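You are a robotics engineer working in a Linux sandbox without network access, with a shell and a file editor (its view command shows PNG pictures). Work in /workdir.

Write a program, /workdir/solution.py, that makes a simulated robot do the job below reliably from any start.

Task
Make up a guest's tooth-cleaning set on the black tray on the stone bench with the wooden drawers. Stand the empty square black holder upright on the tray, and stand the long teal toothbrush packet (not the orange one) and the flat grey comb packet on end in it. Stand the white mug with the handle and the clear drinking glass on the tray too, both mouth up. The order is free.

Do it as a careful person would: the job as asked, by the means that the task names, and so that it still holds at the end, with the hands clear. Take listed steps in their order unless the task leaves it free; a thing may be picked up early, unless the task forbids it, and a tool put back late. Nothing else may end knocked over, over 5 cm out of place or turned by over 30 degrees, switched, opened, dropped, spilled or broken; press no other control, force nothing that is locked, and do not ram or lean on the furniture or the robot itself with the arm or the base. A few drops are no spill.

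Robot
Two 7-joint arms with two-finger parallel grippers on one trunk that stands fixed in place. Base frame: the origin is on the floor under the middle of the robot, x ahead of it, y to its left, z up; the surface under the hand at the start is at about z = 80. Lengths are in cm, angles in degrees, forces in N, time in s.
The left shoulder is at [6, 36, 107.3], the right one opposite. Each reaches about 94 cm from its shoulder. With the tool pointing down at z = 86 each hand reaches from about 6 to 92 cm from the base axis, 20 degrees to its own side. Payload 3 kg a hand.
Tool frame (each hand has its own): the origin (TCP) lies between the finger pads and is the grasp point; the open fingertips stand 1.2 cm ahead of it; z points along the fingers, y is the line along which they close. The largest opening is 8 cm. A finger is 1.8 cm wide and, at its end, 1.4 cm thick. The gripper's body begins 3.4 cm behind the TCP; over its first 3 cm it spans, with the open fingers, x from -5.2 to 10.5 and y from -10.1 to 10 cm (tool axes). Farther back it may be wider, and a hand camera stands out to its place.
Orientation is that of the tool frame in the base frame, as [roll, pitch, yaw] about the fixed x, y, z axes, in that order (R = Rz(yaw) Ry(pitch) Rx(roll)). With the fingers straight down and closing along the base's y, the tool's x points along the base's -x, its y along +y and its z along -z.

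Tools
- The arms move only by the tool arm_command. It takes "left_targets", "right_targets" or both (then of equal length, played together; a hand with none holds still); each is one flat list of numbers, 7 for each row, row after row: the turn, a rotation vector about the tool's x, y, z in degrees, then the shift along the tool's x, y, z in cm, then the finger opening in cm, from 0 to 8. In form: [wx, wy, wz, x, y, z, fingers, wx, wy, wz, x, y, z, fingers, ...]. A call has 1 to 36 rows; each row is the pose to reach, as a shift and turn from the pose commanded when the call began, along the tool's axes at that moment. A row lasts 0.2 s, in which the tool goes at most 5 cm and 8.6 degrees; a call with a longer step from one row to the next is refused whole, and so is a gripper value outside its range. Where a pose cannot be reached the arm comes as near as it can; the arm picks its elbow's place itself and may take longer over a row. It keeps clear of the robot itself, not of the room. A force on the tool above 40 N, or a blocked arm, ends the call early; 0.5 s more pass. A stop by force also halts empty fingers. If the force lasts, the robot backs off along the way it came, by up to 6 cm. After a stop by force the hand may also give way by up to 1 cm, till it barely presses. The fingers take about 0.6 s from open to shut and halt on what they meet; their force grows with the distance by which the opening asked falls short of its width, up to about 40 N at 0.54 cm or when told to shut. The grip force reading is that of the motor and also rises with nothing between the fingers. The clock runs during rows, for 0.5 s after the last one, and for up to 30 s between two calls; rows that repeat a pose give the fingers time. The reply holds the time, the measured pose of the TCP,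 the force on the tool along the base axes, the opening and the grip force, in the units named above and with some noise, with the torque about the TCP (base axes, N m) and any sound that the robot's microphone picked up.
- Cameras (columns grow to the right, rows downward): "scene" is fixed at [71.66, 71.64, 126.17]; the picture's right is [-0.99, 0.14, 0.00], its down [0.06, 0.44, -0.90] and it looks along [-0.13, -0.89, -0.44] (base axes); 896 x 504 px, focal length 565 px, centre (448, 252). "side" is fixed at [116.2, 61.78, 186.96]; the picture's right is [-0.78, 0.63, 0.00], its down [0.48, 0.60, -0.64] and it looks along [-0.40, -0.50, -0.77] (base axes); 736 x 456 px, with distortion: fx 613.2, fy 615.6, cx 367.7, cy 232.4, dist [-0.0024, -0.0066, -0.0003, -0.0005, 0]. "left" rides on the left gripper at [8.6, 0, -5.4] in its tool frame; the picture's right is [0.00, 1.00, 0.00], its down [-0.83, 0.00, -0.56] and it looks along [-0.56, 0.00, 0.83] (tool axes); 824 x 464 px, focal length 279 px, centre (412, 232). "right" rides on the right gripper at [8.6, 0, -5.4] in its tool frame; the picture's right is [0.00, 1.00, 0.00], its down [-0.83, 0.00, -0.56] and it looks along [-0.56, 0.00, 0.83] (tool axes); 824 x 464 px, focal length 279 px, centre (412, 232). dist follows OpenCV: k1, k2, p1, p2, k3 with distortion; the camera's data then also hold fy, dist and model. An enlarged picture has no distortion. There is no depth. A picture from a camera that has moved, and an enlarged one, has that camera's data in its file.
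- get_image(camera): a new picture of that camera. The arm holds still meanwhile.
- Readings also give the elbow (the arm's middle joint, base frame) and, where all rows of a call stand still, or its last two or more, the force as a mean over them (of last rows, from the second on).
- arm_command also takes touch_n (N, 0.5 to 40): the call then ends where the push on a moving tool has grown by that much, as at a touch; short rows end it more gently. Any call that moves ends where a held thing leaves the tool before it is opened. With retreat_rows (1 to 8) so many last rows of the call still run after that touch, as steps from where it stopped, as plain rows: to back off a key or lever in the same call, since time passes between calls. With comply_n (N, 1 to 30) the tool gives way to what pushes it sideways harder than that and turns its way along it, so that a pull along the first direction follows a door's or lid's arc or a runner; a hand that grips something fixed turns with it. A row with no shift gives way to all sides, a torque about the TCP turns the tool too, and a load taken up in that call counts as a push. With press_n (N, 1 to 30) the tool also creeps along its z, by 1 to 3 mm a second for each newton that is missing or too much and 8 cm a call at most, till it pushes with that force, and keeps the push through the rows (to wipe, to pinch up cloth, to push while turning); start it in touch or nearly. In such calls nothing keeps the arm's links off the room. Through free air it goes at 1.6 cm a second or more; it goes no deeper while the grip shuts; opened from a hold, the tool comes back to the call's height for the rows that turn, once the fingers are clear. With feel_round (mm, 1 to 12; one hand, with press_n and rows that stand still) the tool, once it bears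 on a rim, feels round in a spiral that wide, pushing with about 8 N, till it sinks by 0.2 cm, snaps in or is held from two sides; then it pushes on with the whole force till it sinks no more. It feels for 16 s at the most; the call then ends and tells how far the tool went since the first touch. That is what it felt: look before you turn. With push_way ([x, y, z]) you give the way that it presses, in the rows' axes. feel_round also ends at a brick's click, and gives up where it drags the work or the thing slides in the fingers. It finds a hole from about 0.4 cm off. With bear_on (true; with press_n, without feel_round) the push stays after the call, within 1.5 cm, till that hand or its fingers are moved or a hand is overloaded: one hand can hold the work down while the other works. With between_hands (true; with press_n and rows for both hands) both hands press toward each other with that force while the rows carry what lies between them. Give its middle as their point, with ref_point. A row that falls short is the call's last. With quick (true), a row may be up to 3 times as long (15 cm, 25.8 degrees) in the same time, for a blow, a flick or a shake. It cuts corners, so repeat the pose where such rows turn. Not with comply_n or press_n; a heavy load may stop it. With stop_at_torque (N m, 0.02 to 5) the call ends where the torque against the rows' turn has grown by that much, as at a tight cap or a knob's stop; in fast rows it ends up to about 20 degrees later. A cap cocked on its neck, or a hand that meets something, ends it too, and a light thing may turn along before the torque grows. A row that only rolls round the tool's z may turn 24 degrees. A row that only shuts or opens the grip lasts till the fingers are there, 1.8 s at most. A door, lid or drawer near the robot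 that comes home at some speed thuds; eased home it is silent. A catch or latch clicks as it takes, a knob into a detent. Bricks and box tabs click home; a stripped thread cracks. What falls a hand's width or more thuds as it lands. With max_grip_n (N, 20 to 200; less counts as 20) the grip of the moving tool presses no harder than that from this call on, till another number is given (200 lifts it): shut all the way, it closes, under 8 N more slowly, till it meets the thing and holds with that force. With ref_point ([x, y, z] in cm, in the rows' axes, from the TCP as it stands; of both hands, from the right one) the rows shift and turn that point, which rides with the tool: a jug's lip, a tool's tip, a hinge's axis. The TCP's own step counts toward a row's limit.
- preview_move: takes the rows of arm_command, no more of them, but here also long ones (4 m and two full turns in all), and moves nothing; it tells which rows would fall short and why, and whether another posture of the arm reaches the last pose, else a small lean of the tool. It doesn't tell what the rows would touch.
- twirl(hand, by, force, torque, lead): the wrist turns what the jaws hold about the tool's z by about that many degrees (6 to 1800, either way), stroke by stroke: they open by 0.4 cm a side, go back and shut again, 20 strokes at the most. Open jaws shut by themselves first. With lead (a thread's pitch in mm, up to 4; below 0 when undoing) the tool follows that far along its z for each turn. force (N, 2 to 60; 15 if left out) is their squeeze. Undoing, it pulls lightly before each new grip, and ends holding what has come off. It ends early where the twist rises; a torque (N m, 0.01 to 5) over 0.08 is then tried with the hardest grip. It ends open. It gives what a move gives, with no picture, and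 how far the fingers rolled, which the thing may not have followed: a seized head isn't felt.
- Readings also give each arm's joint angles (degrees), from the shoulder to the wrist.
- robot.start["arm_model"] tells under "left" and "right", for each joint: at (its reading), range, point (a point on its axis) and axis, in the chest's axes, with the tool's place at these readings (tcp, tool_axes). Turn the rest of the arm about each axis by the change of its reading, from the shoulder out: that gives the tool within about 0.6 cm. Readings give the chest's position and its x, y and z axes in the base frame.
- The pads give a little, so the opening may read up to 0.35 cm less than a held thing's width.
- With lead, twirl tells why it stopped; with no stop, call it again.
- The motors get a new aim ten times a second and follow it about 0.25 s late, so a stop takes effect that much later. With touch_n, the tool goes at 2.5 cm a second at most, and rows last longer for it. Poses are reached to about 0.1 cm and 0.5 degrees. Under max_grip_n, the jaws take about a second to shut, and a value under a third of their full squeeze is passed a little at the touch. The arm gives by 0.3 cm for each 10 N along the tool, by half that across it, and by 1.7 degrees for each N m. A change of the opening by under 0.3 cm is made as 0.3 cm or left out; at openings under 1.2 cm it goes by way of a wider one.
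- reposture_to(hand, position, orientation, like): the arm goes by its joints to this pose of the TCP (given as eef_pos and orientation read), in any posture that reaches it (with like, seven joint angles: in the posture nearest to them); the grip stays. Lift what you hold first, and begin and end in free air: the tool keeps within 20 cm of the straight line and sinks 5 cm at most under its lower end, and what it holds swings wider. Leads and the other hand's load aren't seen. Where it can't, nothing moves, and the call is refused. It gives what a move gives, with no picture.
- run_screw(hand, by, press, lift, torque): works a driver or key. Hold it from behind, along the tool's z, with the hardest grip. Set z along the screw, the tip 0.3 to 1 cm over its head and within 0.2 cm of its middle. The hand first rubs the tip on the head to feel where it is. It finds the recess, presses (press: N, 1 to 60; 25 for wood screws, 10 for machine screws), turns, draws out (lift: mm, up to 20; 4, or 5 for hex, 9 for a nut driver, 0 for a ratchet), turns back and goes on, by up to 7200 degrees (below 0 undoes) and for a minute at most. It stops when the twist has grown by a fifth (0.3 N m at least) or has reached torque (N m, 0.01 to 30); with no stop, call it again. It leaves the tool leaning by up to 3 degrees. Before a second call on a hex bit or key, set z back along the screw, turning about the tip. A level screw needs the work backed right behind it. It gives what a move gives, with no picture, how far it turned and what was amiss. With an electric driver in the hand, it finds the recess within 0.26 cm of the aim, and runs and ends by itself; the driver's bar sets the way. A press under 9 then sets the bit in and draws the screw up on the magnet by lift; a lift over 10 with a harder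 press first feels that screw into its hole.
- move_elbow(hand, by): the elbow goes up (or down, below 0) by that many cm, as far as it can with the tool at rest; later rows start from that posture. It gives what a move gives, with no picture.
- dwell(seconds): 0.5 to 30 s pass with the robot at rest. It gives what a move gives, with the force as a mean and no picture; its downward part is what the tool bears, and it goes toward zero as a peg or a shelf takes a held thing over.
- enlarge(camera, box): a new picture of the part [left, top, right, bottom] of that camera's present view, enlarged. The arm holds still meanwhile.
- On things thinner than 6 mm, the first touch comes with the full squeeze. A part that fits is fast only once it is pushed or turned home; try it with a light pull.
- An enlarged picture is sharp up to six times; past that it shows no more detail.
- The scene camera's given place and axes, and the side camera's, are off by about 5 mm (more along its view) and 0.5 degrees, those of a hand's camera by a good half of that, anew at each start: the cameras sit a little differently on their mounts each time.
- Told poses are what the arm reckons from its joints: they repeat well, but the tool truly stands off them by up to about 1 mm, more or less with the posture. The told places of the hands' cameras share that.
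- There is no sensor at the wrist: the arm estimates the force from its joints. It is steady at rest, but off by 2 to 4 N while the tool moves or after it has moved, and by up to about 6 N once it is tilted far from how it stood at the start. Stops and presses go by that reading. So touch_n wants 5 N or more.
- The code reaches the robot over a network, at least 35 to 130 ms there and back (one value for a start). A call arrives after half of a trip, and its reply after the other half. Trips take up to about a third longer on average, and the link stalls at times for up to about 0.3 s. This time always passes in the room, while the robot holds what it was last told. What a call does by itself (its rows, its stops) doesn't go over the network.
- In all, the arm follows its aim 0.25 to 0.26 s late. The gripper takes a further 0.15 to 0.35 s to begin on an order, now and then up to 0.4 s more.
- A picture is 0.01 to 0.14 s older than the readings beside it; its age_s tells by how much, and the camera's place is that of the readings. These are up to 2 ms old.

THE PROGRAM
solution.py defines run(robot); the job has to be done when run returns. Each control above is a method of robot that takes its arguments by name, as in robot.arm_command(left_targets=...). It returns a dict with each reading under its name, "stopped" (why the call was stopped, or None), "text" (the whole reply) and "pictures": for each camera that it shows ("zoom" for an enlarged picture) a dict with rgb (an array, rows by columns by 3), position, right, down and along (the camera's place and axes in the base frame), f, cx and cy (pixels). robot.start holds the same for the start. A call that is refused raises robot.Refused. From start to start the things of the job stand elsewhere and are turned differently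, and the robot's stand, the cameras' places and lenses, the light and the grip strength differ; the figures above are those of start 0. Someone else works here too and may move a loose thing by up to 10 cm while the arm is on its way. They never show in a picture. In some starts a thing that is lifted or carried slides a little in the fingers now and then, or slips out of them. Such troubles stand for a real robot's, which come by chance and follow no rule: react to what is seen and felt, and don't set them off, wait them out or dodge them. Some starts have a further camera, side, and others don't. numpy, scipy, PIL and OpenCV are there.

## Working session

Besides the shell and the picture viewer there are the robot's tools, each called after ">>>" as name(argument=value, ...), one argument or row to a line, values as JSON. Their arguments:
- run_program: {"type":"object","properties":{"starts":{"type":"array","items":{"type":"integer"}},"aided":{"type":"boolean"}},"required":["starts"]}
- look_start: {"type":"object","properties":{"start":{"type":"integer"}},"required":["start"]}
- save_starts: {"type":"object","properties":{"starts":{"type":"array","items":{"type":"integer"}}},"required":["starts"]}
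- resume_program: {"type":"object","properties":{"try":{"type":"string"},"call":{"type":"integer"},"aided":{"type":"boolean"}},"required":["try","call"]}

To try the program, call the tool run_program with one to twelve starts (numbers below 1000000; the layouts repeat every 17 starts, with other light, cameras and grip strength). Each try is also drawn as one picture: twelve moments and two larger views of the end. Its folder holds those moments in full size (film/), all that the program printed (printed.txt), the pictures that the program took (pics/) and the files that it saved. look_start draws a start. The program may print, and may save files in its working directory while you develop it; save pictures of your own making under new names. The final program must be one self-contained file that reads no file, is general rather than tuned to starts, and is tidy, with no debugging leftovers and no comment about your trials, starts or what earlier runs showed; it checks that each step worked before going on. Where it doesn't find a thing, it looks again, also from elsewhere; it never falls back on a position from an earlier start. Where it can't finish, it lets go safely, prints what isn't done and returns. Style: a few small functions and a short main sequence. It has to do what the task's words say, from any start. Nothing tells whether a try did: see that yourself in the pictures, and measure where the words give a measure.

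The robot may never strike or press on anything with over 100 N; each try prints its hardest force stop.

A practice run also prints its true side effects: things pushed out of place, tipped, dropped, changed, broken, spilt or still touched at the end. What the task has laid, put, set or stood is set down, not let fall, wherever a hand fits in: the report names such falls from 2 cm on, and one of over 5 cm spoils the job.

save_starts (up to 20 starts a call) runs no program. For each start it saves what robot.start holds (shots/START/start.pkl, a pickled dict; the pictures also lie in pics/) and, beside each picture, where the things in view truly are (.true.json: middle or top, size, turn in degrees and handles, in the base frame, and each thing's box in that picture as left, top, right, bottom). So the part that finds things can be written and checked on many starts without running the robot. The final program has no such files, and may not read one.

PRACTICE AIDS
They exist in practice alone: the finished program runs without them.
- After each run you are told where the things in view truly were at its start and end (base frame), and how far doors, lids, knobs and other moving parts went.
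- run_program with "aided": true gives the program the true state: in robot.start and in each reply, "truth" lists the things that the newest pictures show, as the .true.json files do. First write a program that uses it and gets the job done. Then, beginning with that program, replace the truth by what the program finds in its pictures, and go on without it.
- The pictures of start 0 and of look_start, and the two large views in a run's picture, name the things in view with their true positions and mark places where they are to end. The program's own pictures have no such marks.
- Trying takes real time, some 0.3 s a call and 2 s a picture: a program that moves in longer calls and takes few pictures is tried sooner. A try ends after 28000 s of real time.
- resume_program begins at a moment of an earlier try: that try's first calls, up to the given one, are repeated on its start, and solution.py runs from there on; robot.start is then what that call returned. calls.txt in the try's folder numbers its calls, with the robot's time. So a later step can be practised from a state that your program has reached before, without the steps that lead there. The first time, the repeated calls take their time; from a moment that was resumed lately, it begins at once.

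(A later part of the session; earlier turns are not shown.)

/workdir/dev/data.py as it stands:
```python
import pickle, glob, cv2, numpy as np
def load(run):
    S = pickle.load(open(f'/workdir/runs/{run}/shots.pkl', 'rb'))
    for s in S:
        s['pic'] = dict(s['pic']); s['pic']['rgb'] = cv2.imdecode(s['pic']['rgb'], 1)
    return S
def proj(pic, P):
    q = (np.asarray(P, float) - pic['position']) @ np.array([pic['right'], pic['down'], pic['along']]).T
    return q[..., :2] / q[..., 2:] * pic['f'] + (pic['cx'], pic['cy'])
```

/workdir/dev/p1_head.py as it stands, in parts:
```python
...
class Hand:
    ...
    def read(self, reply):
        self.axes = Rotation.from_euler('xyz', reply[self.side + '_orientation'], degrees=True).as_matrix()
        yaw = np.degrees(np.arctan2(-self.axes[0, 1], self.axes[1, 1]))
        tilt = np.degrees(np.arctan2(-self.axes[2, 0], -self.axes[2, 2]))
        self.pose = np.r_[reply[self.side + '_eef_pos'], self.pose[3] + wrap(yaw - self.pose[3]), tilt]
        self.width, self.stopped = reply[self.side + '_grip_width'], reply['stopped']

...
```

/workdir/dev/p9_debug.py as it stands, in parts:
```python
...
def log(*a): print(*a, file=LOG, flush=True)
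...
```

>>> run_program(
  starts=[2001,2009,2003],
  aided=true,
)

```text
start 2001: the program ran to its end; ended at 183 s after 83 calls; force stops 0; side effects: none; picture: runs/024_start2001/film.png
truly, at the start (base frame, cm): amenity holder middle [76.0, 13.0, 84.8], turned 180.0 degrees; amenity tray top [66.3, -33.4, 80.3], turned -103.0 degrees; toothbrush packet middle [64.5, 26.7, 80.7], turned -91.0 degrees; comb packet middle [65.0, 21.0, 80.3], turned -90.0 degrees; tooth mug middle [74.2, 1.0, 84.7], turned 180.0 degrees; tumbler middle [70.9, -11.8, 84.6], turned -1.0 degrees; amenity tray middle [66.3, -33.4, 80.9], turned -103.0 degrees; shower cap packet middle [88.0, 35.5, 80.5]; toothbrush packet middle [94.0, 22.0, 80.7], turned -88.0 degrees; spare soap pump middle [103.5, 14.1, 98.4], slid to -0.0 (shut 0.0, open 1.3); green-banded cup's bag middle [90.0, -1.0, 84.8]; green-banded cup middle [90.0, -1.0, 84.2], turned 100.0 degrees; pump collar middle [104.0, 14.0, 88.5], turned -85.0 degrees; cup drawer middle [73.6, 8.0, 66.5], slid to 0.0 (shut 0.0, open 38.0); hand wash bottle middle [104.0, 14.0, 87.5], turned -85.0 degrees
truly, at the end (base frame, cm): amenity holder middle [70.0, 14.5, 84.8], turned -177.0 degrees; amenity tray top [66.3, -33.4, 80.3], turned -103.0 degrees; toothbrush packet middle [64.5, 26.7, 80.7], turned -91.0 degrees; spare amenity holder top [70.0, 14.5, 80.4], turned -177.0 degrees; comb packet middle [65.0, 21.0, 80.3], turned -90.0 degrees; tooth mug middle [63.3, -37.5, 85.1], turned -176.0 degrees; tumbler middle [75.2, -31.3, 85.0], turned 0.0 degrees; amenity tray middle [66.3, -33.4, 80.9], turned -103.0 degrees
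truly, parts that move: spare soap pump slides from 0 (shut) to 13 (open) mm: -0 at the start, -0 to -0 on the way, -0 at the end; cup drawer slides from 0 (shut) to 380 (open) mm: 0 at the start, 0 to 0 on the way, 0 at the end; comb drawer slides from 0 (shut) to 380 (open) mm: 0 at the start, 0 to 0 on the way, 0 at the end
Not done: holder, toothbrush

start 2009: the program ran to its end; ended at 362 s after 164 calls; force stops 0; side effects: none; picture: runs/024_start2009/film.png
truly, at the start (base frame, cm): amenity holder middle [76.0, 13.0, 84.8], turned 180.0 degrees; amenity tray top [72.2, -33.5, 80.3], turned 109.0 degrees; toothbrush packet middle [68.0, 29.0, 80.7], turned -90.0 degrees; spare amenity holder top [76.0, 13.0, 80.4], turned 180.0 degrees; comb packet middle [65.0, 21.0, 80.3], turned -90.0 degrees; tooth mug middle [72.4, -4.1, 84.7], turned -50.0 degrees; tumbler middle [57.9, -0.5, 84.6], turned -2.0 degrees; amenity tray middle [72.2, -33.5, 80.9], turned 109.0 degrees; blue-banded cup's bag middle [89.0, -13.1, 84.8]; blue-banded cup middle [89.0, -13.0, 84.2], turned 30.0 degrees; comb drawer middle [73.6, -34.2, 66.5], slid to 0.0 (shut 0.0, open 38.0); green-banded cup middle [90.0, -1.0, 84.2], turned 100.0 degrees; green-banded cup's bag middle [90.0, -1.0, 84.8]
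truly, at the end (base frame, cm): amenity holder middle [63.3, -32.9, 85.2], turned -150.0 degrees; amenity tray top [72.2, -33.5, 80.3], turned 109.0 degrees; toothbrush packet middle [64.7, -35.3, 92.2], turned 30.0 degrees; spare amenity holder top [63.3, -32.9, 80.8], turned -150.0 degrees; comb packet middle [61.7, -30.1, 90.3], turned 30.0 degrees; tooth mug middle [80.2, -28.8, 85.1], turned -48.0 degrees; tumbler middle [73.3, -36.9, 85.0], turned -1.0 degrees; amenity tray middle [72.2, -33.5, 80.9], turned 109.0 degrees
truly, parts that move: comb drawer slides from 0 (shut) to 380 (open) mm: 0 at the start, 0 to 0 on the way, 0 at the end; cup drawer slides from 0 (shut) to 380 (open) mm: 0 at the start, 0 to 0 on the way, 0 at the end; spare soap pump slides from 0 (shut) to 13 (open) mm: -0 at the start, -0 to -0 on the way, -0 at the end; dental kit drawer slides from 0 (shut) to 380 (open) mm: 0 at the start, 0 to 0 on the way, 0 at the end; tissue drawer slides from 0 (shut) to 380 (open) mm: 0 at the start, 0 to 0 on the way, 0 at the end
The set is made up.

start 2003: the program ran to its end; ended at 433 s after 200 calls; force stops 0; side effects: none; picture: runs/024_start2003/film.png
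truly, at the start (base frame, cm): amenity holder middle [76.0, 13.0, 84.8], turned 180.0 degrees; amenity tray top [65.2, -27.2, 80.3], turned -162.0 degrees; toothbrush packet middle [68.0, 29.0, 80.7], turned -90.0 degrees; spare amenity holder top [76.0, 13.0, 80.4], turned 180.0 degrees; comb packet middle [65.0, 21.0, 80.3], turned -90.0 degrees; tooth mug middle [72.9, -0.2, 84.7], turned -77.0 degrees; tumbler middle [59.1, -2.8, 84.6], turned 84.0 degrees; amenity tray middle [65.2, -27.2, 80.9], turned -162.0 degrees; shower cap packet middle [88.0, 35.5, 80.5]; toothbrush packet middle [94.0, 22.0, 80.7], turned -88.0 degrees; green-banded cup's bag middle [90.0, -1.0, 84.8]; green-banded cup middle [90.0, -1.0, 84.2], turned 100.0 degrees; cup drawer middle [73.6, 8.0, 66.5], slid to 0.0 (shut 0.0, open 38.0); comb drawer middle [73.6, -34.2, 66.5], slid to 0.0 (shut 0.0, open 38.0); blue-banded cup's bag middle [89.0, -13.1, 84.8]; blue-banded cup middle [89.0, -13.0, 84.2], turned 30.0 degrees
truly, at the end (base frame, cm): amenity holder middle [59.8, -20.4, 85.2], turned -160.0 degrees; amenity tray top [65.2, -27.2, 80.3], turned -162.0 degrees; toothbrush packet middle [60.8, -23.1, 92.2], turned 20.0 degrees; spare amenity holder top [59.8, -20.4, 80.8], turned -160.0 degrees; comb packet middle [58.7, -17.4, 90.3], turned 20.0 degrees; tooth mug middle [68.9, -27.6, 85.1], turned -73.0 degrees; tumbler middle [64.5, -36.2, 85.0], turned 81.0 degrees; amenity tray middle [65.2, -27.2, 80.9], turned -162.0 degrees
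truly, parts that move: cup drawer slides from 0 (shut) to 380 (open) mm: 0 at the start, 0 to 0 on the way, 0 at the end; comb drawer slides from 0 (shut) to 380 (open) mm: 0 at the start, 0 to 0 on the way, 0 at the end; spare soap pump slides from 0 (shut) to 13 (open) mm: -0 at the start, -0 to -0 on the way, -0 at the end; dental kit drawer slides from 0 (shut) to 380 (open) mm: 0 at the start, 0 to 0 on the way, 0 at the end; tissue drawer slides from 0 (shut) to 380 (open) mm: 0 at the start, 0 to 0 on the way, 0 at the end
The set is made up.
```

```bash
cd /workdir; cut -c1-250 runs/024_start2001/log.txt; echo; cut -c1-220 runs/024_start2003/log.txt | grep -v again
```

```text
shift left [ 0.46 -0.35 -0.32]
shift right [ 0.29  0.06 -0.13]
survey 5 53.0 -57.0 tr 0.39 0.3/1 | ho 0.24 0.3/0 | mu 0.33 0.3/2 | gl 0.42 0.2/0 | to 0.31 0.3/0 | co 0.28 2.6/0 BAD 11.8s
STEP carry right glass grasp [70.8 -8.2 87.8  0.   0. ] goal [ 75.1 -32.1  85.    0.    0. ] z 88.9 0.8s
   again 5 glass [0.35 0.34] [-0.06 -0.24]
   again 6 glass [0.34 0.34] [-0.2  -0.04]
   lower -0.02
   take True 0.37 38.2
   again 7 tray [0.22 0.21] [-0.15 -0.04]
   lower 0.8
survey 13 53.0 -57.0 tr 0.35 0.3/1 | ho 0.26 0.2/0 | mu 0.33 0.3/1 | gl 0.39 0.3/0 | to 0.31 0.4/0 | co 0.33 0.3/0 8.2s
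STEP carry right mug grasp [ 74.   -2.5  88.1 -31.2   0. ] goal [ 65.2 -37.1  85.2 180.    0. ] z 89.0 0.4s
   again 13 mug [0.27 0.21] [-0.31 -0.03]
   again 14 mug [0.2  0.17] [-0.24 -0.01]
   lower -0.02
   take True 0.56 86.4
   again 15 tray [0.13 0.13] [-0.88  0.1 ]
   lower 0.29
survey 21 53.0 -57.0 tr 0.31 0.3/0 | ho 0.29 0.2/0 | mu 0.36 0.3/1 | gl 0.38 0.2/0 | to 0.32 0.4/0 | co 0.33 0.4/1 7.0s
STEP carry right holder grasp [75.9  9.2 88.3 -0.  24. ] goal [ 58.9 -28.6  85.2 180.    0. ] z 89.1 0.3s
   again 21 holder [0.31 0.2 ] [-0.19 -0.14]
   again 22 holder [0.07 0.3 ] MOVED
   take False 3.04 130.4
survey 28 53.0 -57.0 tr 0.31 0.3/0 | ho 0.30 0.4/0 | mu 0.36 0.3/1 | gl 0.37 0.2/0 | to 0.27 0.3/0 | co* 0.23 11.7/0 BAD 7.5s
NO PLAN ['holder', 'toothbrush']
survey 33 53.0 -56.0 tr 0.32 0.3/0 | ho 0.30 0.4/0 | mu 0.36 0.3/1 | gl 0.38 0.2/0 | to 0.28 0.5/1 | co* 0.25 11.9/0 BAD 8.4s
NO PLAN ['holder', 'toothbrush']

shift left [-0.06  0.29 -0.03]
shift right [ 0.2  -0.02 -0.36]
survey 5 53.0 -56.0 tr 0.40 0.2/0 | ho 0.26 0.2/0 | mu 0.34 0.1/0 | gl 0.43 0.1/0 | to 0.25 0.0/0 | co 0.31 0.2/0 11.8s
STEP carry right glass grasp [59.   1.  87.8  0.   0. ] goal [ 64.3 -36.4  85.    0.    0. ] z 88.9 0.6s
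   take False 2.98 33.9
survey 12 53.0 -56.0 tr 0.40 0.2/0 | ho 0.26 0.1/0 | mu 0.35 0.0/0 | gl 0.44 0.0/0 | to 0.27 0.1/1 | co 0.30 0.1/0 8.1s
STEP carry right glass grasp [62.2  8.4 87.8  0.   0. ] goal [ 64.3 -36.5  85.    0.    0. ] z 88.9 0.6s
   lower 0.01
   take True 0.39 70.1
   lower 0.45
survey 20 53.0 -56.0 tr 0.38 0.2/0 | ho 0.27 0.1/0 | mu 0.34 0.1/2 | gl 0.38 0.3/0 | to 0.26 0.1/1 | co 0.31 0.1/0 8.4s
STEP carry right mug grasp [69.7  4.3 88.1 44.7  0. ] goal [ 68.5 -26.2  85.2 290.    0. ] z 89.0 0.5s
   lower 0.0
   take True 0.53 119.0
   lower 0.23
survey 28 53.0 -56.0 tr 0.33 0.2/0 | ho 0.32 0.1/1 | mu 0.36 0.3/1 | gl 0.36 0.3/0 | to 0.27 0.1/0 | co 0.32 0.1/0 7.6s
STEP carry right holder grasp [75.9  9.3 88.3 -1.  24. ] goal [ 59.4 -20.7  85.2  20.    0. ] z 89.1 0.3s
   lower 0.05
   take True 0.28 167.3
   move failed right [73.    3.46 92.63  2.8  24.1 ] [ 60.6 -24.   92.6  20.   24. ] stopped in row 4 (right hand): the held thing left the tool; the commanded pose is now the []
survey 35 53.0 -56.0 tr 0.34 0.1/0 | ho 0.30 0.1/1 | mu 0.36 0.3/1 | gl 0.36 0.3/0 | to 0.24 0.1/1 | co 0.33 0.1/0 7.7s
STEP carry right holder grasp [74.8  6.3 88.3 -0.9 12. ] goal [ 59.5 -20.6  85.2  20.    0. ] z 89.1 0.3s
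   lower -0.07
   take True 0.28 206.3
   lower 1.16
survey 43 53.0 -56.0 tr 0.31 0.2/0 | ho 0.26 0.3/1 | mu 0.29 0.3/1 | gl 0.35 0.3/0 | to 0.36 0.1/0 | co 0.47 0.1/0 6.7s
STEP carry left toothbrush grasp [68.  28.9 81.4  0.4  0. ] goal [ 69.   -2.   80.7 -30.    0. ] z 85.0 0.5s
   lower -0.02
   take True 4.61 257.9
   lower 0.21
survey 50 53.0 -56.0 tr 0.32 0.2/1 | ho 0.26 0.2/1 | mu 0.29 0.3/1 | gl 0.35 0.3/0 | to 0.48 0.1/0 | co 0.47 0.1/0 7.8s
STEP stand_packet right toothbrush grasp [ 60.6   2.7  81.5 -30.2  14. ] goal [ 62.7  -0.8 103.3 110.  -76. ] z 84.5 0.0s
   lower 0.04
   take True 4.6 311.2
   slant 53 15.0 90 -76.0
   lower 0.02
   lower 0.24
survey 60 53.0 -56.0 tr 0.27 0.1/0 | ho 0.19 0.2/0 | mu 0.23 0.3/1 | gl 0.27 0.2/0 | to* 0.29 0.0/0 tilt 85 | co 0.50 0.1/0 8.3s
STEP stand_packet right comb grasp [57.9 21.  81.5 -0.2 14. ] goal [ 57.8  -5.6  99.5 125.  -76. ] z 84.5 0.0s
   lower -0.01
   take True 3.48 376.4
   slant 63 23.75 98 -76.1
   slant 64 23.25 88 -66.2
   lower -0.08
   lower 0.36
survey 71 53.0 -56.0 tr 0.27 0.2/0 | ho 0.16 0.1/1 | mu 0.23 0.3/1 | gl 0.28 0.3/0 | to* 0.27 0.1/0 tilt 85 | co* 0.34 0.4/0 tilt 93 9.3s
DONE []
```

View /workdir/runs/024_start2001/film.png

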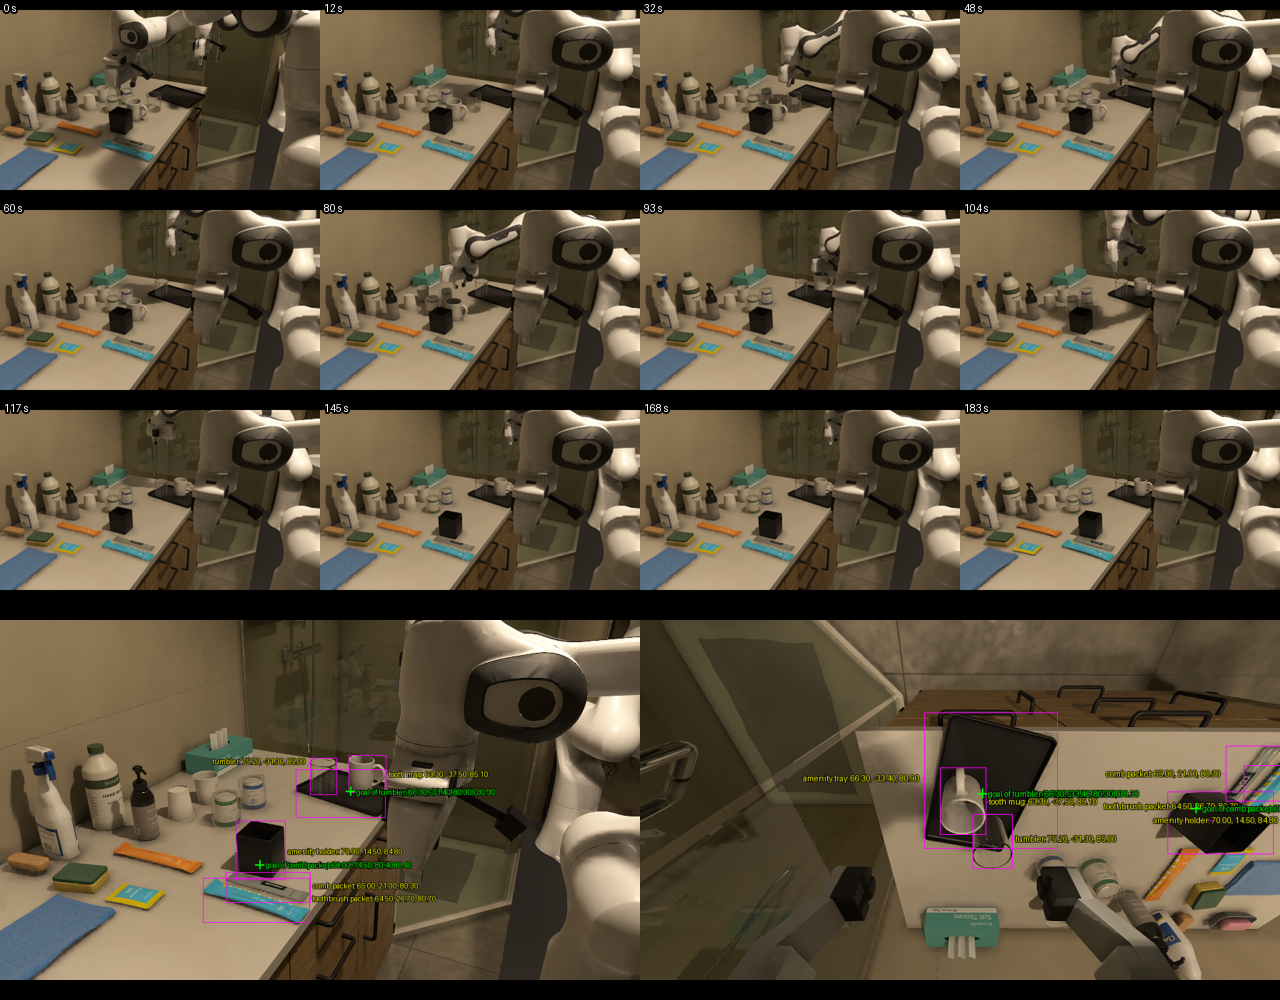

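```bash
cd /workdir; cat > solution.py <<'EOF'
def run(robot):
    s = robot.start
    print(s['text'][:900])
    for t in s.get('truth', []):
        if any(k in t['name'] for k in ('tumbler', 'blue')): print(t)
    for k in range(3):
        r = robot.get_image(camera=['right', 'side', 'scene'][k])
        for t in r.get('truth', []):
            if any(k in t['name'] for k in ('tumbler', 'blue-banded cup')) and 'bag' not in t['name']: print(r['time_s'], t['name'], t.get('centre'), t.get('tilt'))
EOF
```

```text
(no output)
```

>>> resume_program(
  try="023_start2001",
  call=19,
  aided=true,
)

```text
start 2001: the program ran to its end; ended at 43 s after 3 calls; force stops 0; side effects: tumbler tipped; cup was pushed out of place; picture: runs/025_start2001/film.png
truly, at the start (base frame, cm): amenity holder middle [76.0, 13.0, 84.8], turned 180.0 degrees; amenity tray top [66.3, -33.4, 80.3], turned -103.0 degrees; toothbrush packet middle [64.5, 26.7, 80.7], turned -91.0 degrees; comb packet middle [65.0, 21.0, 80.3], turned -90.0 degrees; tooth mug middle [74.2, 1.0, 84.7], turned 180.0 degrees; tumbler middle [70.9, -11.8, 84.6], turned -1.0 degrees; amenity tray middle [66.3, -33.4, 80.9], turned -103.0 degrees; shower cap packet middle [88.0, 35.5, 80.5]; toothbrush packet middle [94.0, 22.0, 80.7], turned -88.0 degrees; spare soap pump middle [103.5, 14.1, 98.4], slid to -0.0 (shut 0.0, open 1.3); green-banded cup's bag middle [90.0, -1.0, 84.8]; green-banded cup middle [90.0, -1.0, 84.2], turned 100.0 degrees; pump collar middle [104.0, 14.0, 88.5], turned -85.0 degrees; cup drawer middle [73.6, 8.0, 66.5], slid to 0.0 (shut 0.0, open 38.0); hand wash bottle middle [104.0, 14.0, 87.5], turned -85.0 degrees
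truly, at the end (base frame, cm): 
truly, parts that move: spare soap pump slides from 0 (shut) to 13 (open) mm: -0 at the start, -0 to -0 on the way, -0 at the end; cup drawer slides from 0 (shut) to 380 (open) mm: 0 at the start, 0 to 0 on the way, 0 at the end
time_s: 42.8
left_eef_pos: [28.0, 44.0, 109.95]
left_orientation: [180.0, 0.0, -180.0]
left_force: [-1.8, -0.2, -1.7]
left_moment: [0.0, -0.23, -0.06]
left_grip_width: 8.01
left_grip_force: 0.1
left_joint angles: [-7.0, -64.6, -10.0, 162.8, -9.2, 81.5, -10.0]
left_elbow: [-18.98, 34.4, 128.19]
right_eef_pos: [75.16, -27.91, 92.18]
right_orientation: [-180.0, 0.1, 179.9]
right_force: [0.4, 0.5, 0.5]
right_moment: [0.13, 0.12, -0.03]
right_grip_width: 0.0
right_grip_force: 18.1
right_joint angles: [6.8, 34.8, -0.1, 90.9, 0.0, 54.2, 6.7]
right_elbow: [30.6, -33.1, 128.61]
right joints allow a turn about the tool's z of: [130.0, -240.0]
chest position: [-0.0, -0.0, 107.29]
chest axes: [[1.0, 0.0, 0.0], [0.0, 1.0, 0.0], [0.0, 0.0, 1.0]]
stopped in row 11 (right hand): the held thing left the tool; the commanded pose is now the measured one
```

```bash
cd /workdir; ls runs/025_start2001/* ; python3 -c "
from PIL import Image
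import glob
fs=sorted(glob.glob('runs/025_start2001/pics/*.png'))
print(fs)
ims=[Image.open(f) for f in fs][-4:]
W,H=896,504
im=Image.new('RGB',(W*2,H*2))
for i,k in enumerate(ims):
    im.paste(k,(i%2*W,i//2*H))
im.save('/tmp/v.png')
"
```

```text
runs/025_start2001/calls.txt
runs/025_start2001/film.png
runs/025_start2001/printed.txt
runs/025_start2001/solution.py

runs/025_start2001/film:
00_0s.png
01_6s.png
02_6s.png
03_12s.png
04_19s.png
05_32s.png
06_32s.png
07_38s.png
08_43s.png
09_43s.png
10_43s.png
11_43s.png

runs/025_start2001/pics:
027_right.json
027_right.png
028_side.json
028_side.png
029_scene.json
029_scene.png
['runs/025_start2001/pics/027_right.png', 'runs/025_start2001/pics/028_side.png', 'runs/025_start2001/pics/029_scene.png']
```

View /tmp/v.png

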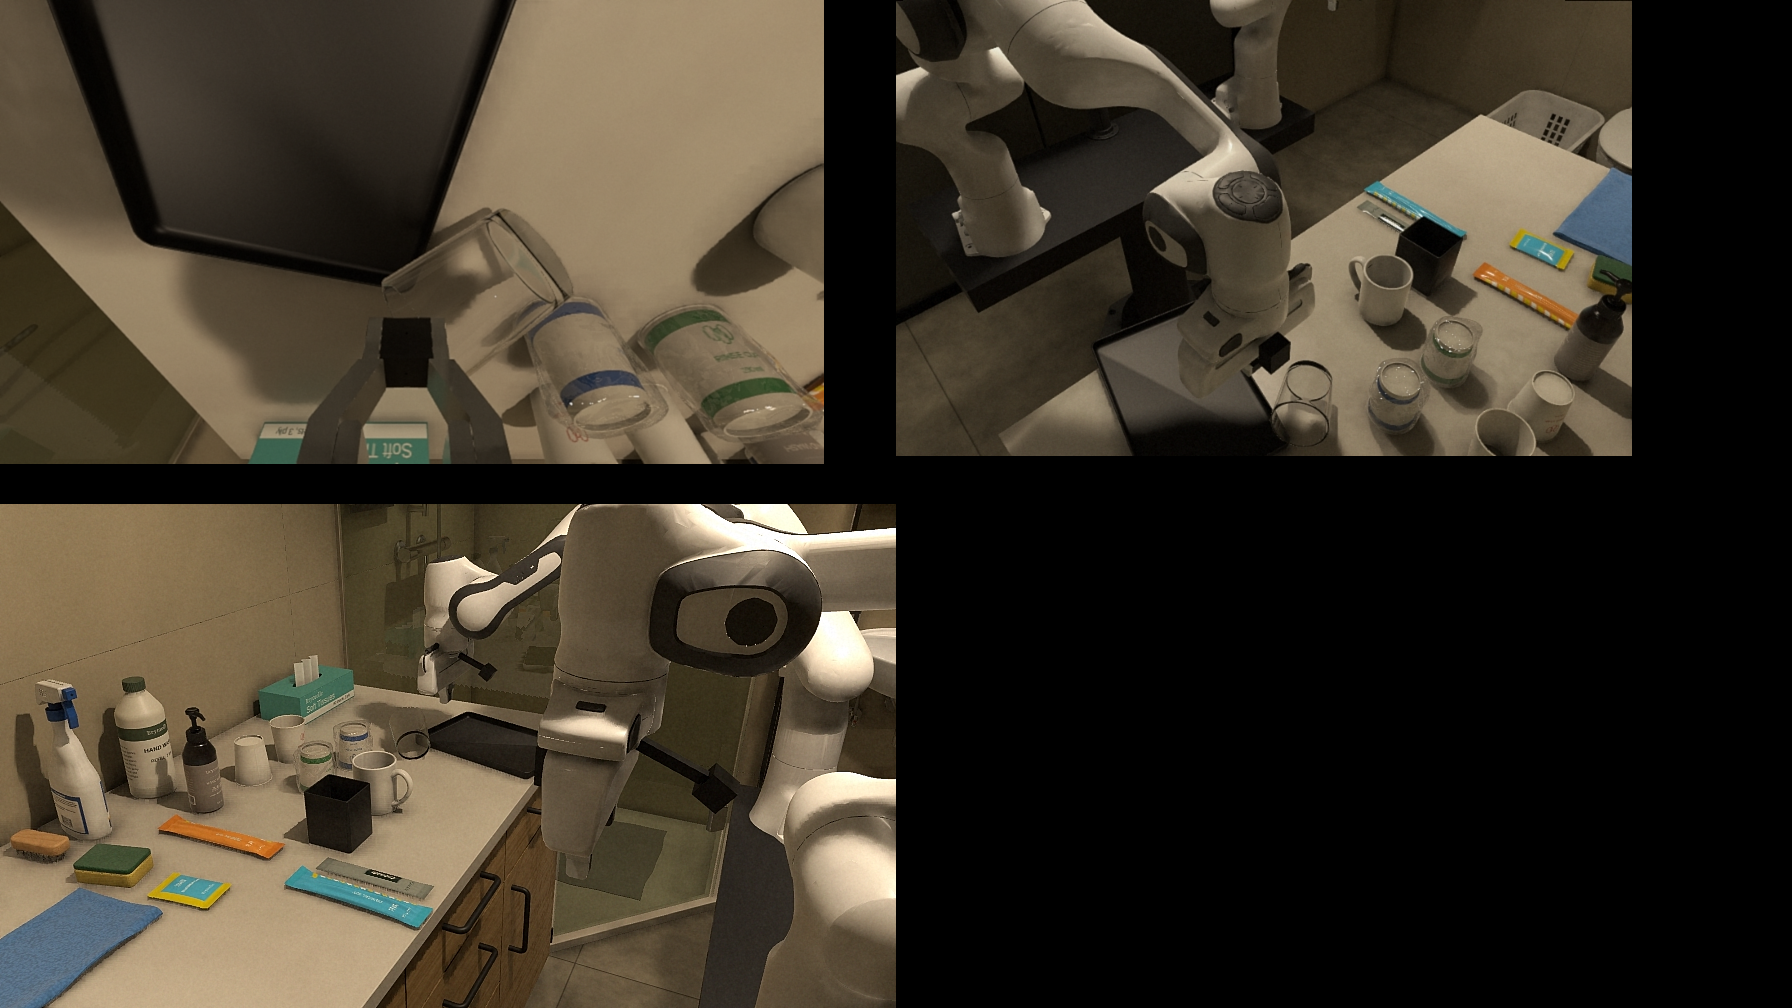

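```bash
cd /workdir; python3 - <<'EOF'
import glob,re,collections
import numpy as np
low=collections.defaultdict(list); slips=[]; n=0
for f in sorted(glob.glob('runs/01[0-9]*/log.txt')+glob.glob('runs/02*/log.txt')):
    L=open(f).read().split('\n'); step=None; took=False; n+=1
    for i,l in enumerate(L):
        if l.startswith('STEP'):
            step=l.split(); took=False
        elif l.startswith('   take True'): took=True
        elif l.startswith('   lower') and took and step[1]=='carry':
            low[step[3]].append(float(l.split()[1])); took=False
        elif 'left the tool' in l and step:
            nxt=[x for x in L[i:] if x.startswith('survey')][:1]
            slips.append((f.split('/')[1],step[1],step[3],re.sub(r'\s+',' ',l)[13:110], re.findall(r'tilt \d+|LEAN \d+',nxt[0]) if nxt else ''))
print(n)
for k,v in low.items():
    v=np.array(v); print(k,len(v),np.percentile(v,[50,80,90,95,98,100]).round(2))
for s in slips: print(s)
EOF
cat dev/p8_drop.py; grep -n CARRY_HEIGHTS dev/old15/*.py dev/old19/*.py dev/aided1.py | head
```

```text
117
glass 110 [0.42 0.48 0.64 1.14 1.9  2.41]
mug 116 [0.28 0.33 0.52 1.73 2.23 3.69]
holder 107 [0.2  0.23 0.37 0.56 1.1  2.37]
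toothbrush 52 [0.21 0.46 0.6  0.71 0.75 0.8 ]
comb 2 [0.16 0.16 0.17 0.17 0.17 0.17]
('014_start46', 'carry', 'mug', 'right [ 62.98 -38.73 92.39 -32. -0. ] [ 74.1 -2.2 92.4 -30.6 -0.1] stopped in row 3 (right hand):', [])
('014_start53', 'carry', 'mug', 'right [ 75.94 -12.63 92.41 0.3 0.2 ] [ 75.9 -12.7 92.4 0.3 0.1] stopped in row 5 (right hand): th', [])
('015_start55', 'carry', 'holder', 'right [70.68 -5.52 92.64 6.98 24.3 ] [ 60.1 -33.7 92.7 20. 24.1] stopped in row 9 (right hand): t', [])
('015_start63', 'carry', 'glass', 'right [ 74.88 -33.38 92.26 -0. 0.5 ] [ 75.5 -35.9 92.3 0. 0.3] stopped in row 11 (right hand): th', [])
('016_start102', 'carry', 'mug', 'right [ 74.92 -27.33 92.84 -0.1 0.2 ] [ 77.7 -16.6 92.4 -15.6 0.2] stopped in row 8 (right hand):', [])
('016_start110', 'carry', 'glass', 'right [64.44 -5.35 92.15 -0.2 0.2 ] [62.3 7.4 92.2 -0.3 0.1] stopped in row 8 (right hand): the h', [])
('017_start115', 'carry', 'holder', 'right [ 65.53 -21.8 92.66 111. -0. ] [ 59.7 -44.3 92.6 129.7 0.1] stopped in row 14 (right hand):', [])
('017_start116', 'carry', 'holder', 'right [ 65.21 -14.34 92.58 14.36 23.9 ] [ 60.8 -23.9 92.6 19.8 23.8] stopped in row 15 (right han', [])
('017_start120', 'carry', 'mug', 'right [ 77.46 -29.17 92.51 2.7 0.3 ] [ 71.8 -12.9 92.4 34.4 0. ] stopped in row 6 (right hand): t', [])
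('018_start124', 'carry', 'holder', 'right [74.64 -9.68 92.53 3.32 12.3 ] [ 62.6 -58.2 92.5 30. 12.2] stopped in row 6 (right hand): t', [])
('018_start124', 'carry', 'holder', 'right [ 69.84 -22.55 92.63 13.2 0.1 ] [ 62.7 -58.2 92.6 30.1 0. ] stopped in row 10 (right hand):', [])
('019_start130', 'carry', 'holder', 'right [ 68.4 -17.65 92.52 -4.59 12.4 ] [ 57.9 -46.7 92.6 -10. 11.9] stopped in row 13 (right hand', [])
('019_start139', 'stand_packet', 'comb', 'right [57.35 16.41 86.18 7.8 8.3 ] [57.5 21. 84.4 0.1 14. ] stopped in row 14 (right hand): the h', ['tilt 57'])
('021_start153', 'carry', 'glass', 'right [ 72.94 -35.46 92.06 0. 0.2 ] [ 78.3 -53. 92.2 0.1 0.4] stopped in row 17 (right hand): the', [])
('024_start2003', 'carry', 'holder', 'right [73. 3.46 92.63 2.8 24.1 ] [ 60.6 -24. 92.6 20. 24. ] stopped in row 4 (right hand): the he', [])

# practice only: let go of one thing on purpose, to see where it ends and how it is picked up again
DROP = {}
_c0, _take0, _run0 = Hand.command, take, run
def take(scene, hand, name, grasp):
    ok = _take0(scene, hand, name, grasp)
    DROP.update(scene=scene, name=name if ok else None, grasp=hand.pose, start=scene.places[name])
    return ok
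def _cd(self, rows, **k):
    rows = np.array(rows, float).reshape(-1, 7)
    if DROP.get('name') == DROP.get('victim') and DROP.get('name') and self.holding() and rows[-1, 6] == 0 and not k:
        name, pos = DROP['name'], self.pose[:3] + rows[:, 3:6] @ self.axes.T
        if name in VESSELS:
            rel = (DROP['start'][:3] - DROP['grasp'][:3]) @ axes(DROP['grasp'])
            centre = pos + (self.axes @ Rotation.from_rotvec(rows[:, :3], degrees=True).as_matrix()) @ rel
            d = outside('tray', DROP['scene'].places['tray'], centre)
            hit = np.nonzero(d < DROP['d'])[0]
        else:
            DROP['rows'] -= len(rows)
            hit = [len(rows) + DROP['rows']] if DROP['rows'] < 0 else []
        if len(hit):
            i = hit[0]; rows = rows[:i + 1]
            if name in VESSELS and i:
                share = np.clip((d[i - 1] - DROP['d']) / (d[i - 1] - d[i]), 0.05, 1); rows[-1] = rows[-2] + share * (rows[-1] - rows[-2])
            rows[-2:, 6] = 1.6 if name in VESSELS else SIZE[name][1] + 1
            _c0(self, rows); _c0(self, [[0, 0, 0, 0, 0, 0, rows[-1, 6]]] * 4); _c0(self, [0, 0, 0, 0, 0, 0, 0])
            log('   DROPPED', name, DROP['d'], self.pose, self.width)
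            self.stopped = 'dropped on purpose'; DROP['victim'] = None
            return
    _c0(self, rows, **k)
Hand.command = _cd
def run(robot):
    r = np.random.default_rng(int(robot.start['pictures']['left']['rgb'].sum()))
    DROP.update(victim=str(r.choice(VICTIMS)), d=r.uniform(-4, 4), rows=int(r.integers(6, 36)))
    log('victim', DROP)
    _run0(robot)
dev/old15/p1_head.py:36:CARRY_HEIGHTS = (4.3, 12.0)
dev/old15/p3_plan.py:279:    for height, name in product(CARRY_HEIGHTS, [name for name in names if name in scene.places]):
dev/old19/p1_head.py:41:CARRY_HEIGHTS = (4.3, 12.0)  # of a thing's underside: over the tray's rim, or else over the vessels too
dev/old19/p3_plan.py:282:    for height, name in product(CARRY_HEIGHTS, [name for name in names if name in scene.places]):
```

```bash
cd /workdir; python3 - <<'EOF'
for r in ('023_start2009','024_start2009'):
    t0=0;o=[]
    for l in open(f'runs/{r}/calls.txt'):
        p=l.split()
        if len(p)<4: continue
        t=float(p[1]); o.append('|' if p[3]=='get_image' else f'{p[0]}:{t-t0:.1f}' + ('' if p[3]=='arm_command' else p[3])); t0=t
    print(r,' '.join(o)); print()
EOF
grep -h -B6 -A3 STOP runs/*/log.txt | cut -c1-260 | tail -40
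```

```text
023_start2009 1:3.1 2:2.9 | 4:2.9 | 6:2.9 | 8:2.8 | 10:3.5 | 12:13.3 | 14:1.1 | 16:4.6 17:1.3 18:1.6 19:3.4 | 21:4.5 22:1.1 23:1.2 24:4.2 | 26:2.9 | 28:2.9 | 30:2.9 | 32:3.5 | 34:13.1 | 36:1.1 | 38:4.3 39:1.2 40:1.6 41:2.5 42:1.2 43:1.2 44:2.8 | 46:2.9 | 48:2.9 | 50:2.8 | 52:3.5 | 54:13.7 | 56:1.1 | 58:4.3 59:1.2 60:1.6 61:4.1 | 63:4.5 64:1.2 65:1.1 66:4.2 | 68:2.9 | 70:2.8 | 72:2.9 | 74:3.5 | 76:12.6 | 78:1.3 | 80:4.3 81:1.2 82:1.6 83:5.5 | 85:4.6 86:1.1 87:1.2 88:4.9 | 90:2.8 | 92:3.6 | 94:2.9 | 96:3.5 | 98:11.6 99:4.4 | 101:1.2 | 103:4.5 104:1.7 105:1.6 106:4.4 107:4.3 108:1.2 109:1.2 110:5.8 111:3.3 | 113:2.8 | 115:2.9 | 117:2.9 | 119:3.5 | 121:11.2 | 123:1.1 | 125:4.5 126:1.7 127:1.4 128:5.0 | 130:3.6 131:1.0 | 133:0.9 134:2.7 135:3.4 136:3.3 137:1.3 138:0.9 139:1.4 | 141:5.4 | 143:3.0 | 145:2.9 | 147:2.9 | 149:3.5 | 151:14.3 | 153:1.3 | 155:4.6 156:1.6 157:1.4 158:7.0 159:0.7 | 161:2.6 162:0.9 | 164:0.8 | 166:0.9 167:2.8 168:3.3 169:3.7 170:0.9 171:1.4 | 173:5.6 | 175:2.9 | 177:2.9 | 179:2.9 | 181:3.4 | 183:11.9

024_start2009 1:3.1 2:3.0 | 4:2.9 | 6:2.9 | 8:2.9 | 10:3.5 | 12:12.5 | 14:1.2 | 16:4.5 17:1.2 18:1.6 19:3.3 | 21:4.7 22:1.1 23:1.2 24:4.1 | 26:2.9 | 28:2.8 | 30:2.9 | 32:3.5 | 34:12.7 | 36:1.3 | 38:4.4 39:1.1 40:1.6 41:5.0 | 43:3.1 44:1.3 45:1.2 46:1.2 47:4.7 | 49:2.9 | 51:2.9 | 53:2.9 | 55:3.5 | 57:11.4 | 59:1.1 | 61:4.4 62:1.1 63:1.6 64:5.6 | 66:4.2 67:1.1 68:1.2 69:4.2 | 71:2.9 | 73:2.9 | 75:2.9 | 77:3.5 | 79:11.7 80:4.2 | 82:1.3 | 84:4.3 85:1.7 86:1.6 87:4.3 88:4.4 89:1.1 90:1.2 91:5.8 92:3.5 | 94:2.9 | 96:2.8 | 98:2.9 | 100:3.5 | 102:10.8 | 104:1.1 | 106:4.3 107:1.7 108:1.4 109:4.9 | 111:3.5 112:1.0 | 114:0.9 115:2.6 116:3.4 117:3.1 118:1.2 119:1.2 120:1.5 | 122:5.5 | 124:2.9 | 126:2.9 | 128:2.9 | 130:3.4 | 132:13.0 | 134:1.1 | 136:4.6 137:1.6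 138:1.4 139:7.0 140:0.7 | 142:2.5 143:1.0 | 145:0.9 | 147:0.9 148:2.5 149:3.4 150:3.5 151:1.2 152:1.5 | 154:5.8 | 156:2.9 | 158:2.8 | 160:3.0 | 162:3.5 | 164:12.4
```

```bash
cd /workdir; cat > solution.py <<'EOF'
def run(robot):
    s = robot.start
    print('\n'.join(l for l in s['text'].split('\n') if not l.startswith(('left', 'chest')))[:900])
    robot.get_image(camera='right'); robot.get_image(camera='scene')
EOF
```

```text
(no output)
```

>>> resume_program(
  try="023_start2009",
  call=41,
)

```text
start 2009: the program ran to its end; ended at 92 s after 2 calls; force stops 1, the hardest at 40 N; side effects: none; picture: runs/026_start2009/film.png
truly, at the start (base frame, cm): amenity holder middle [76.0, 13.0, 84.8], turned 180.0 degrees; amenity tray top [72.2, -33.5, 80.3], turned 109.0 degrees; toothbrush packet middle [68.0, 29.0, 80.7], turned -90.0 degrees; spare amenity holder top [76.0, 13.0, 80.4], turned 180.0 degrees; comb packet middle [65.0, 21.0, 80.3], turned -90.0 degrees; tooth mug middle [72.4, -4.1, 84.7], turned -50.0 degrees; tumbler middle [57.9, -0.5, 84.6], turned -2.0 degrees; amenity tray middle [72.2, -33.5, 80.9], turned 109.0 degrees; blue-banded cup's bag middle [89.0, -13.1, 84.8]; blue-banded cup middle [89.0, -13.0, 84.2], turned 30.0 degrees; comb drawer middle [73.6, -34.2, 66.5], slid to 0.0 (shut 0.0, open 38.0); green-banded cup middle [90.0, -1.0, 84.2], turned 100.0 degrees; green-banded cup's bag middle [90.0, -1.0, 84.8]
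truly, at the end (base frame, cm): 
truly, parts that move: comb drawer slides from 0 (shut) to 380 (open) mm: 0 at the start, 0 to 0 on the way, 0 at the end; cup drawer slides from 0 (shut) to 380 (open) mm: 0 at the start, 0 to 0 on the way, 0 at the end
time_s: 91.3
right_eef_pos: [63.42, -10.71, 92.86]
right_orientation: [179.9, 0.3, -178.9]
right_force: [-0.4, -0.1, -2.0]
right_moment: [0.03, 0.06, 0.04]
right_grip_width: 0.0
right_grip_force: 32.6
right_joint angles: [25.6, 22.8, -1.9, 109.4, 1.0, 47.5, 22.0]
right_elbow: [24.0, -27.7, 133.19]
right joints allow a turn about the tool's z of: [130.0, -260.0]
stops so far: 1, the hardest at 40 N
stopped in row 11 (right hand): the force on the tool passed its limit at 40 N (the readings are from after the stop); the commanded pose is now the measured one
```

```bash
cd /workdir; python3 -c "
from PIL import Image
import glob
fs=sorted(glob.glob('runs/026_start2009/pics/*.png'))
ims=[Image.open(f) for f in fs][-2:]
W,H=896,504
im=Image.new('RGB',(W*2,H))
for i,k in enumerate(ims):
    im.paste(k,(i%2*W,i//2*H))
im.save('/tmp/v.png')
"; grep -B3 -A6 'passed its limit' runs/*start60/log.txt | cut -c1-250
```

```text
(no output)
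```

View /tmp/v.png

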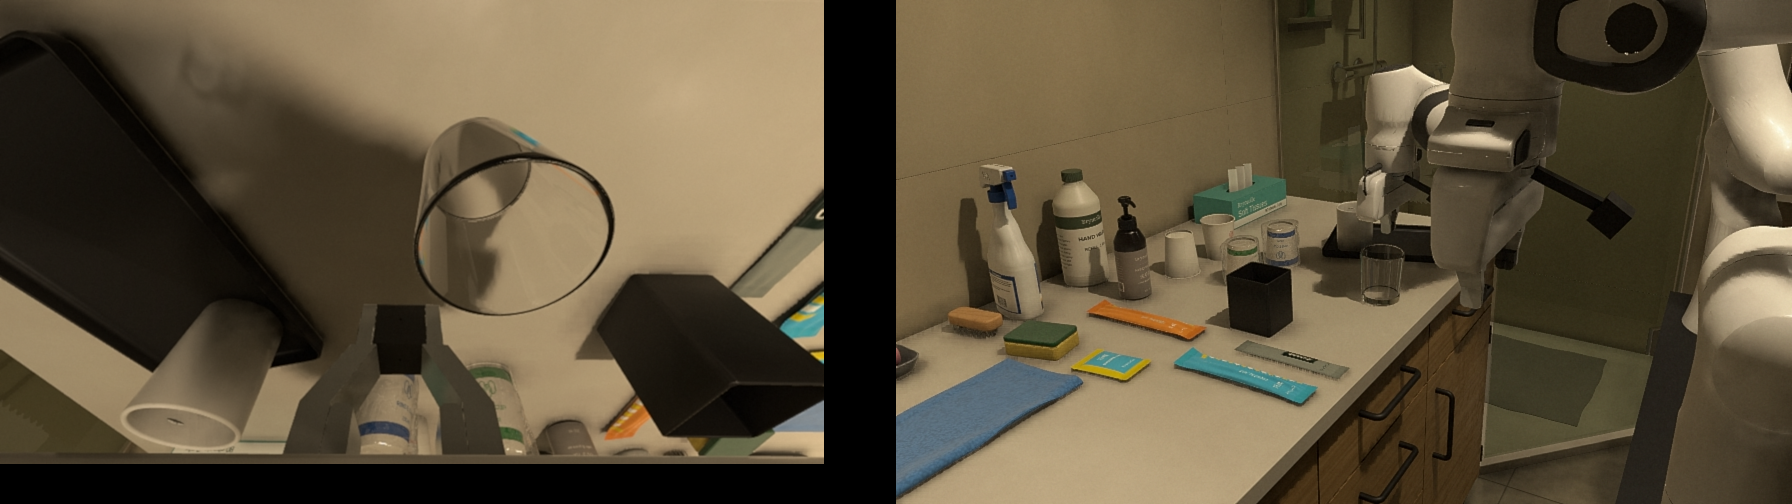

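```bash
cd /workdir; python3 - <<'EOF'
import glob,re,collections
import numpy as np
S=collections.defaultdict(list)
for f in sorted(glob.glob('runs/019*/log.txt')+glob.glob('runs/02*/log.txt')):
    for l in open(f):
        if l.startswith('survey'):
            for k,v in re.findall(r'(tr|ho|mu|gl|to\*?|co\*?) (-?0\.\d\d) ',l): S[k].append(float(v))
for k,v in S.items(): print(k,len(v),np.percentile(v,[0,1,5,25,50,75,100]).round(2))
EOF
cat dev/ev_survey.py dev/vis.py; cat runs/023_start2001/pics/030_right.json; ls runs/023_start2001/pics | tr '\n' ' ' | sed 's/_right//g; s/[0-9]*.json //g; s/.png//g'
```

```text
tr 340 [0.18 0.19 0.22 0.26 0.31 0.35 0.54]
ho 340 [0.16 0.16 0.18 0.23 0.27 0.3  0.35]
mu 340 [0.14 0.2  0.24 0.3  0.33 0.35 0.44]
gl 340 [0.16 0.19 0.22 0.29 0.34 0.39 0.45]
to 244 [0.19 0.2  0.22 0.25 0.28 0.36 0.53]
co 290 [0.23 0.26 0.28 0.32 0.37 0.46 0.51]
to* 95 [0.2  0.22 0.25 0.28 0.32 0.37 0.45]
co* 50 [0.2  0.2  0.23 0.29 0.33 0.37 0.48]
exec(open('/workdir/dev/vis.py').read())
acc={}
for run in runs(*sys.argv[1:]):
    S=load(run); sc=Scene({})
    for k,g in enumerate(surveys(S)):
        V=[view(S[i]) for i in g]; last=S[g[-1]]; t=time.time()
        sc.find_all(V,sc.places); acc.setdefault('t',[]).append(time.time()-t)
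        for name in SIZE:
            tr=last['places'][name]; standing=name in PACKETS and 30<last['raw'][name]['tilt']<150
            if name not in sc.places: print(run,k,name,'MISSING',tr[:4],standing); continue
            p=sc.places[name]; d=norm(p[:2]-tr[:2]); e=abs(wrap(p[3]-tr[3],360 if name=='mug' else 180))*(name!='glass' and not standing)
            th=model(name,True) if name in sc.standing else model(name)
            score=match(V,th,p[None],1)[0]
            acc.setdefault(name+'*'*standing,[]).append((score,d,e))
            if d>.8+standing or e>15 or standing!=(name in sc.standing): print(run,k,name,round(score,2),p,tr[:4],standing)
print('t',np.mean(acc.pop('t')))
for key,v in acc.items():
    v=np.array(v); print(key,len(v),'score',np.percentile(v[:,0],[0,10,50]),'err',np.percentile(v[:,1],[50,90,100]),'yaw',np.percentile(v[:,2],[50,90,100]))
import sys, os, time; sys.path.insert(0, '/workdir/dev')
from data import *
exec(''.join(open(f'/workdir/dev/{p}.py').read() + '\n' for p in ('p1_head', 'p2a_vision', 'p2b_scene')))
np.set_printoptions(precision=2, suppress=True, linewidth=200)
class H:
    def __init__(s, shot, shift=np.zeros(3)): s.pose, s.width, s.axes, s.camera_shift = shot['pose'], shot['width'], axes(shot['pose']), shift
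def view(shot, shift=None): return View(shot["pic"], H(shot), shot["shift"] if shift is None else shift)
def cal(S): return S[0]['shift'] if 'shift' in S[0] else camera_shift(H(S[0]), S[0]['pic'])
def runs(*pats): return sorted(os.path.basename(r) for p in pats for r in glob.glob('/workdir/runs/' + p + '*'))
def surveys(S, n=5):
    out = []
    for i, s in enumerate(S):
        if s['tag'].startswith('survey') and (i == 0 or not S[i - 1]['tag'].startswith('survey')):
            out.append(list(range(i - (i > 0 and S[i - 1]['tag'].startswith('stand') and S[i - 1]['pose'][4] < -50 and S[i-1]['width'] > SIZE[S[i-1]['tag'].split()[1]][1] + 1), i + n)))
    return out
{"position": [49.85, 8.11, 118.24], "right": [-0.0033, 1.0, -0.0015], "down": [0.8729, 0.0037, 0.4879], "along": [0.4879, 0.0003, -0.8729], "f": 279.2, "cx": 412.0, "cy": 232.0, "age_s": 0.028}000_left000_left 000 000_scene000_scene 000_side000_side 004 006 009 011 014 017 019 030 032 035 037 040 043 045 048 050 053 055 062 068 071 073 075 078 081 083 085 088 091 093 099 105 107 109 111 114 116 119 121 123 126 128 134 137 146 148 150 152 155 157 159 162 164 166 170 172 177 183 185 187 189 191 194 196 198 200 203 205 210 213 215 224 226 228 230 233 235 237 239 241 244 246 248 250 252 255 257 259 261 263 
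```

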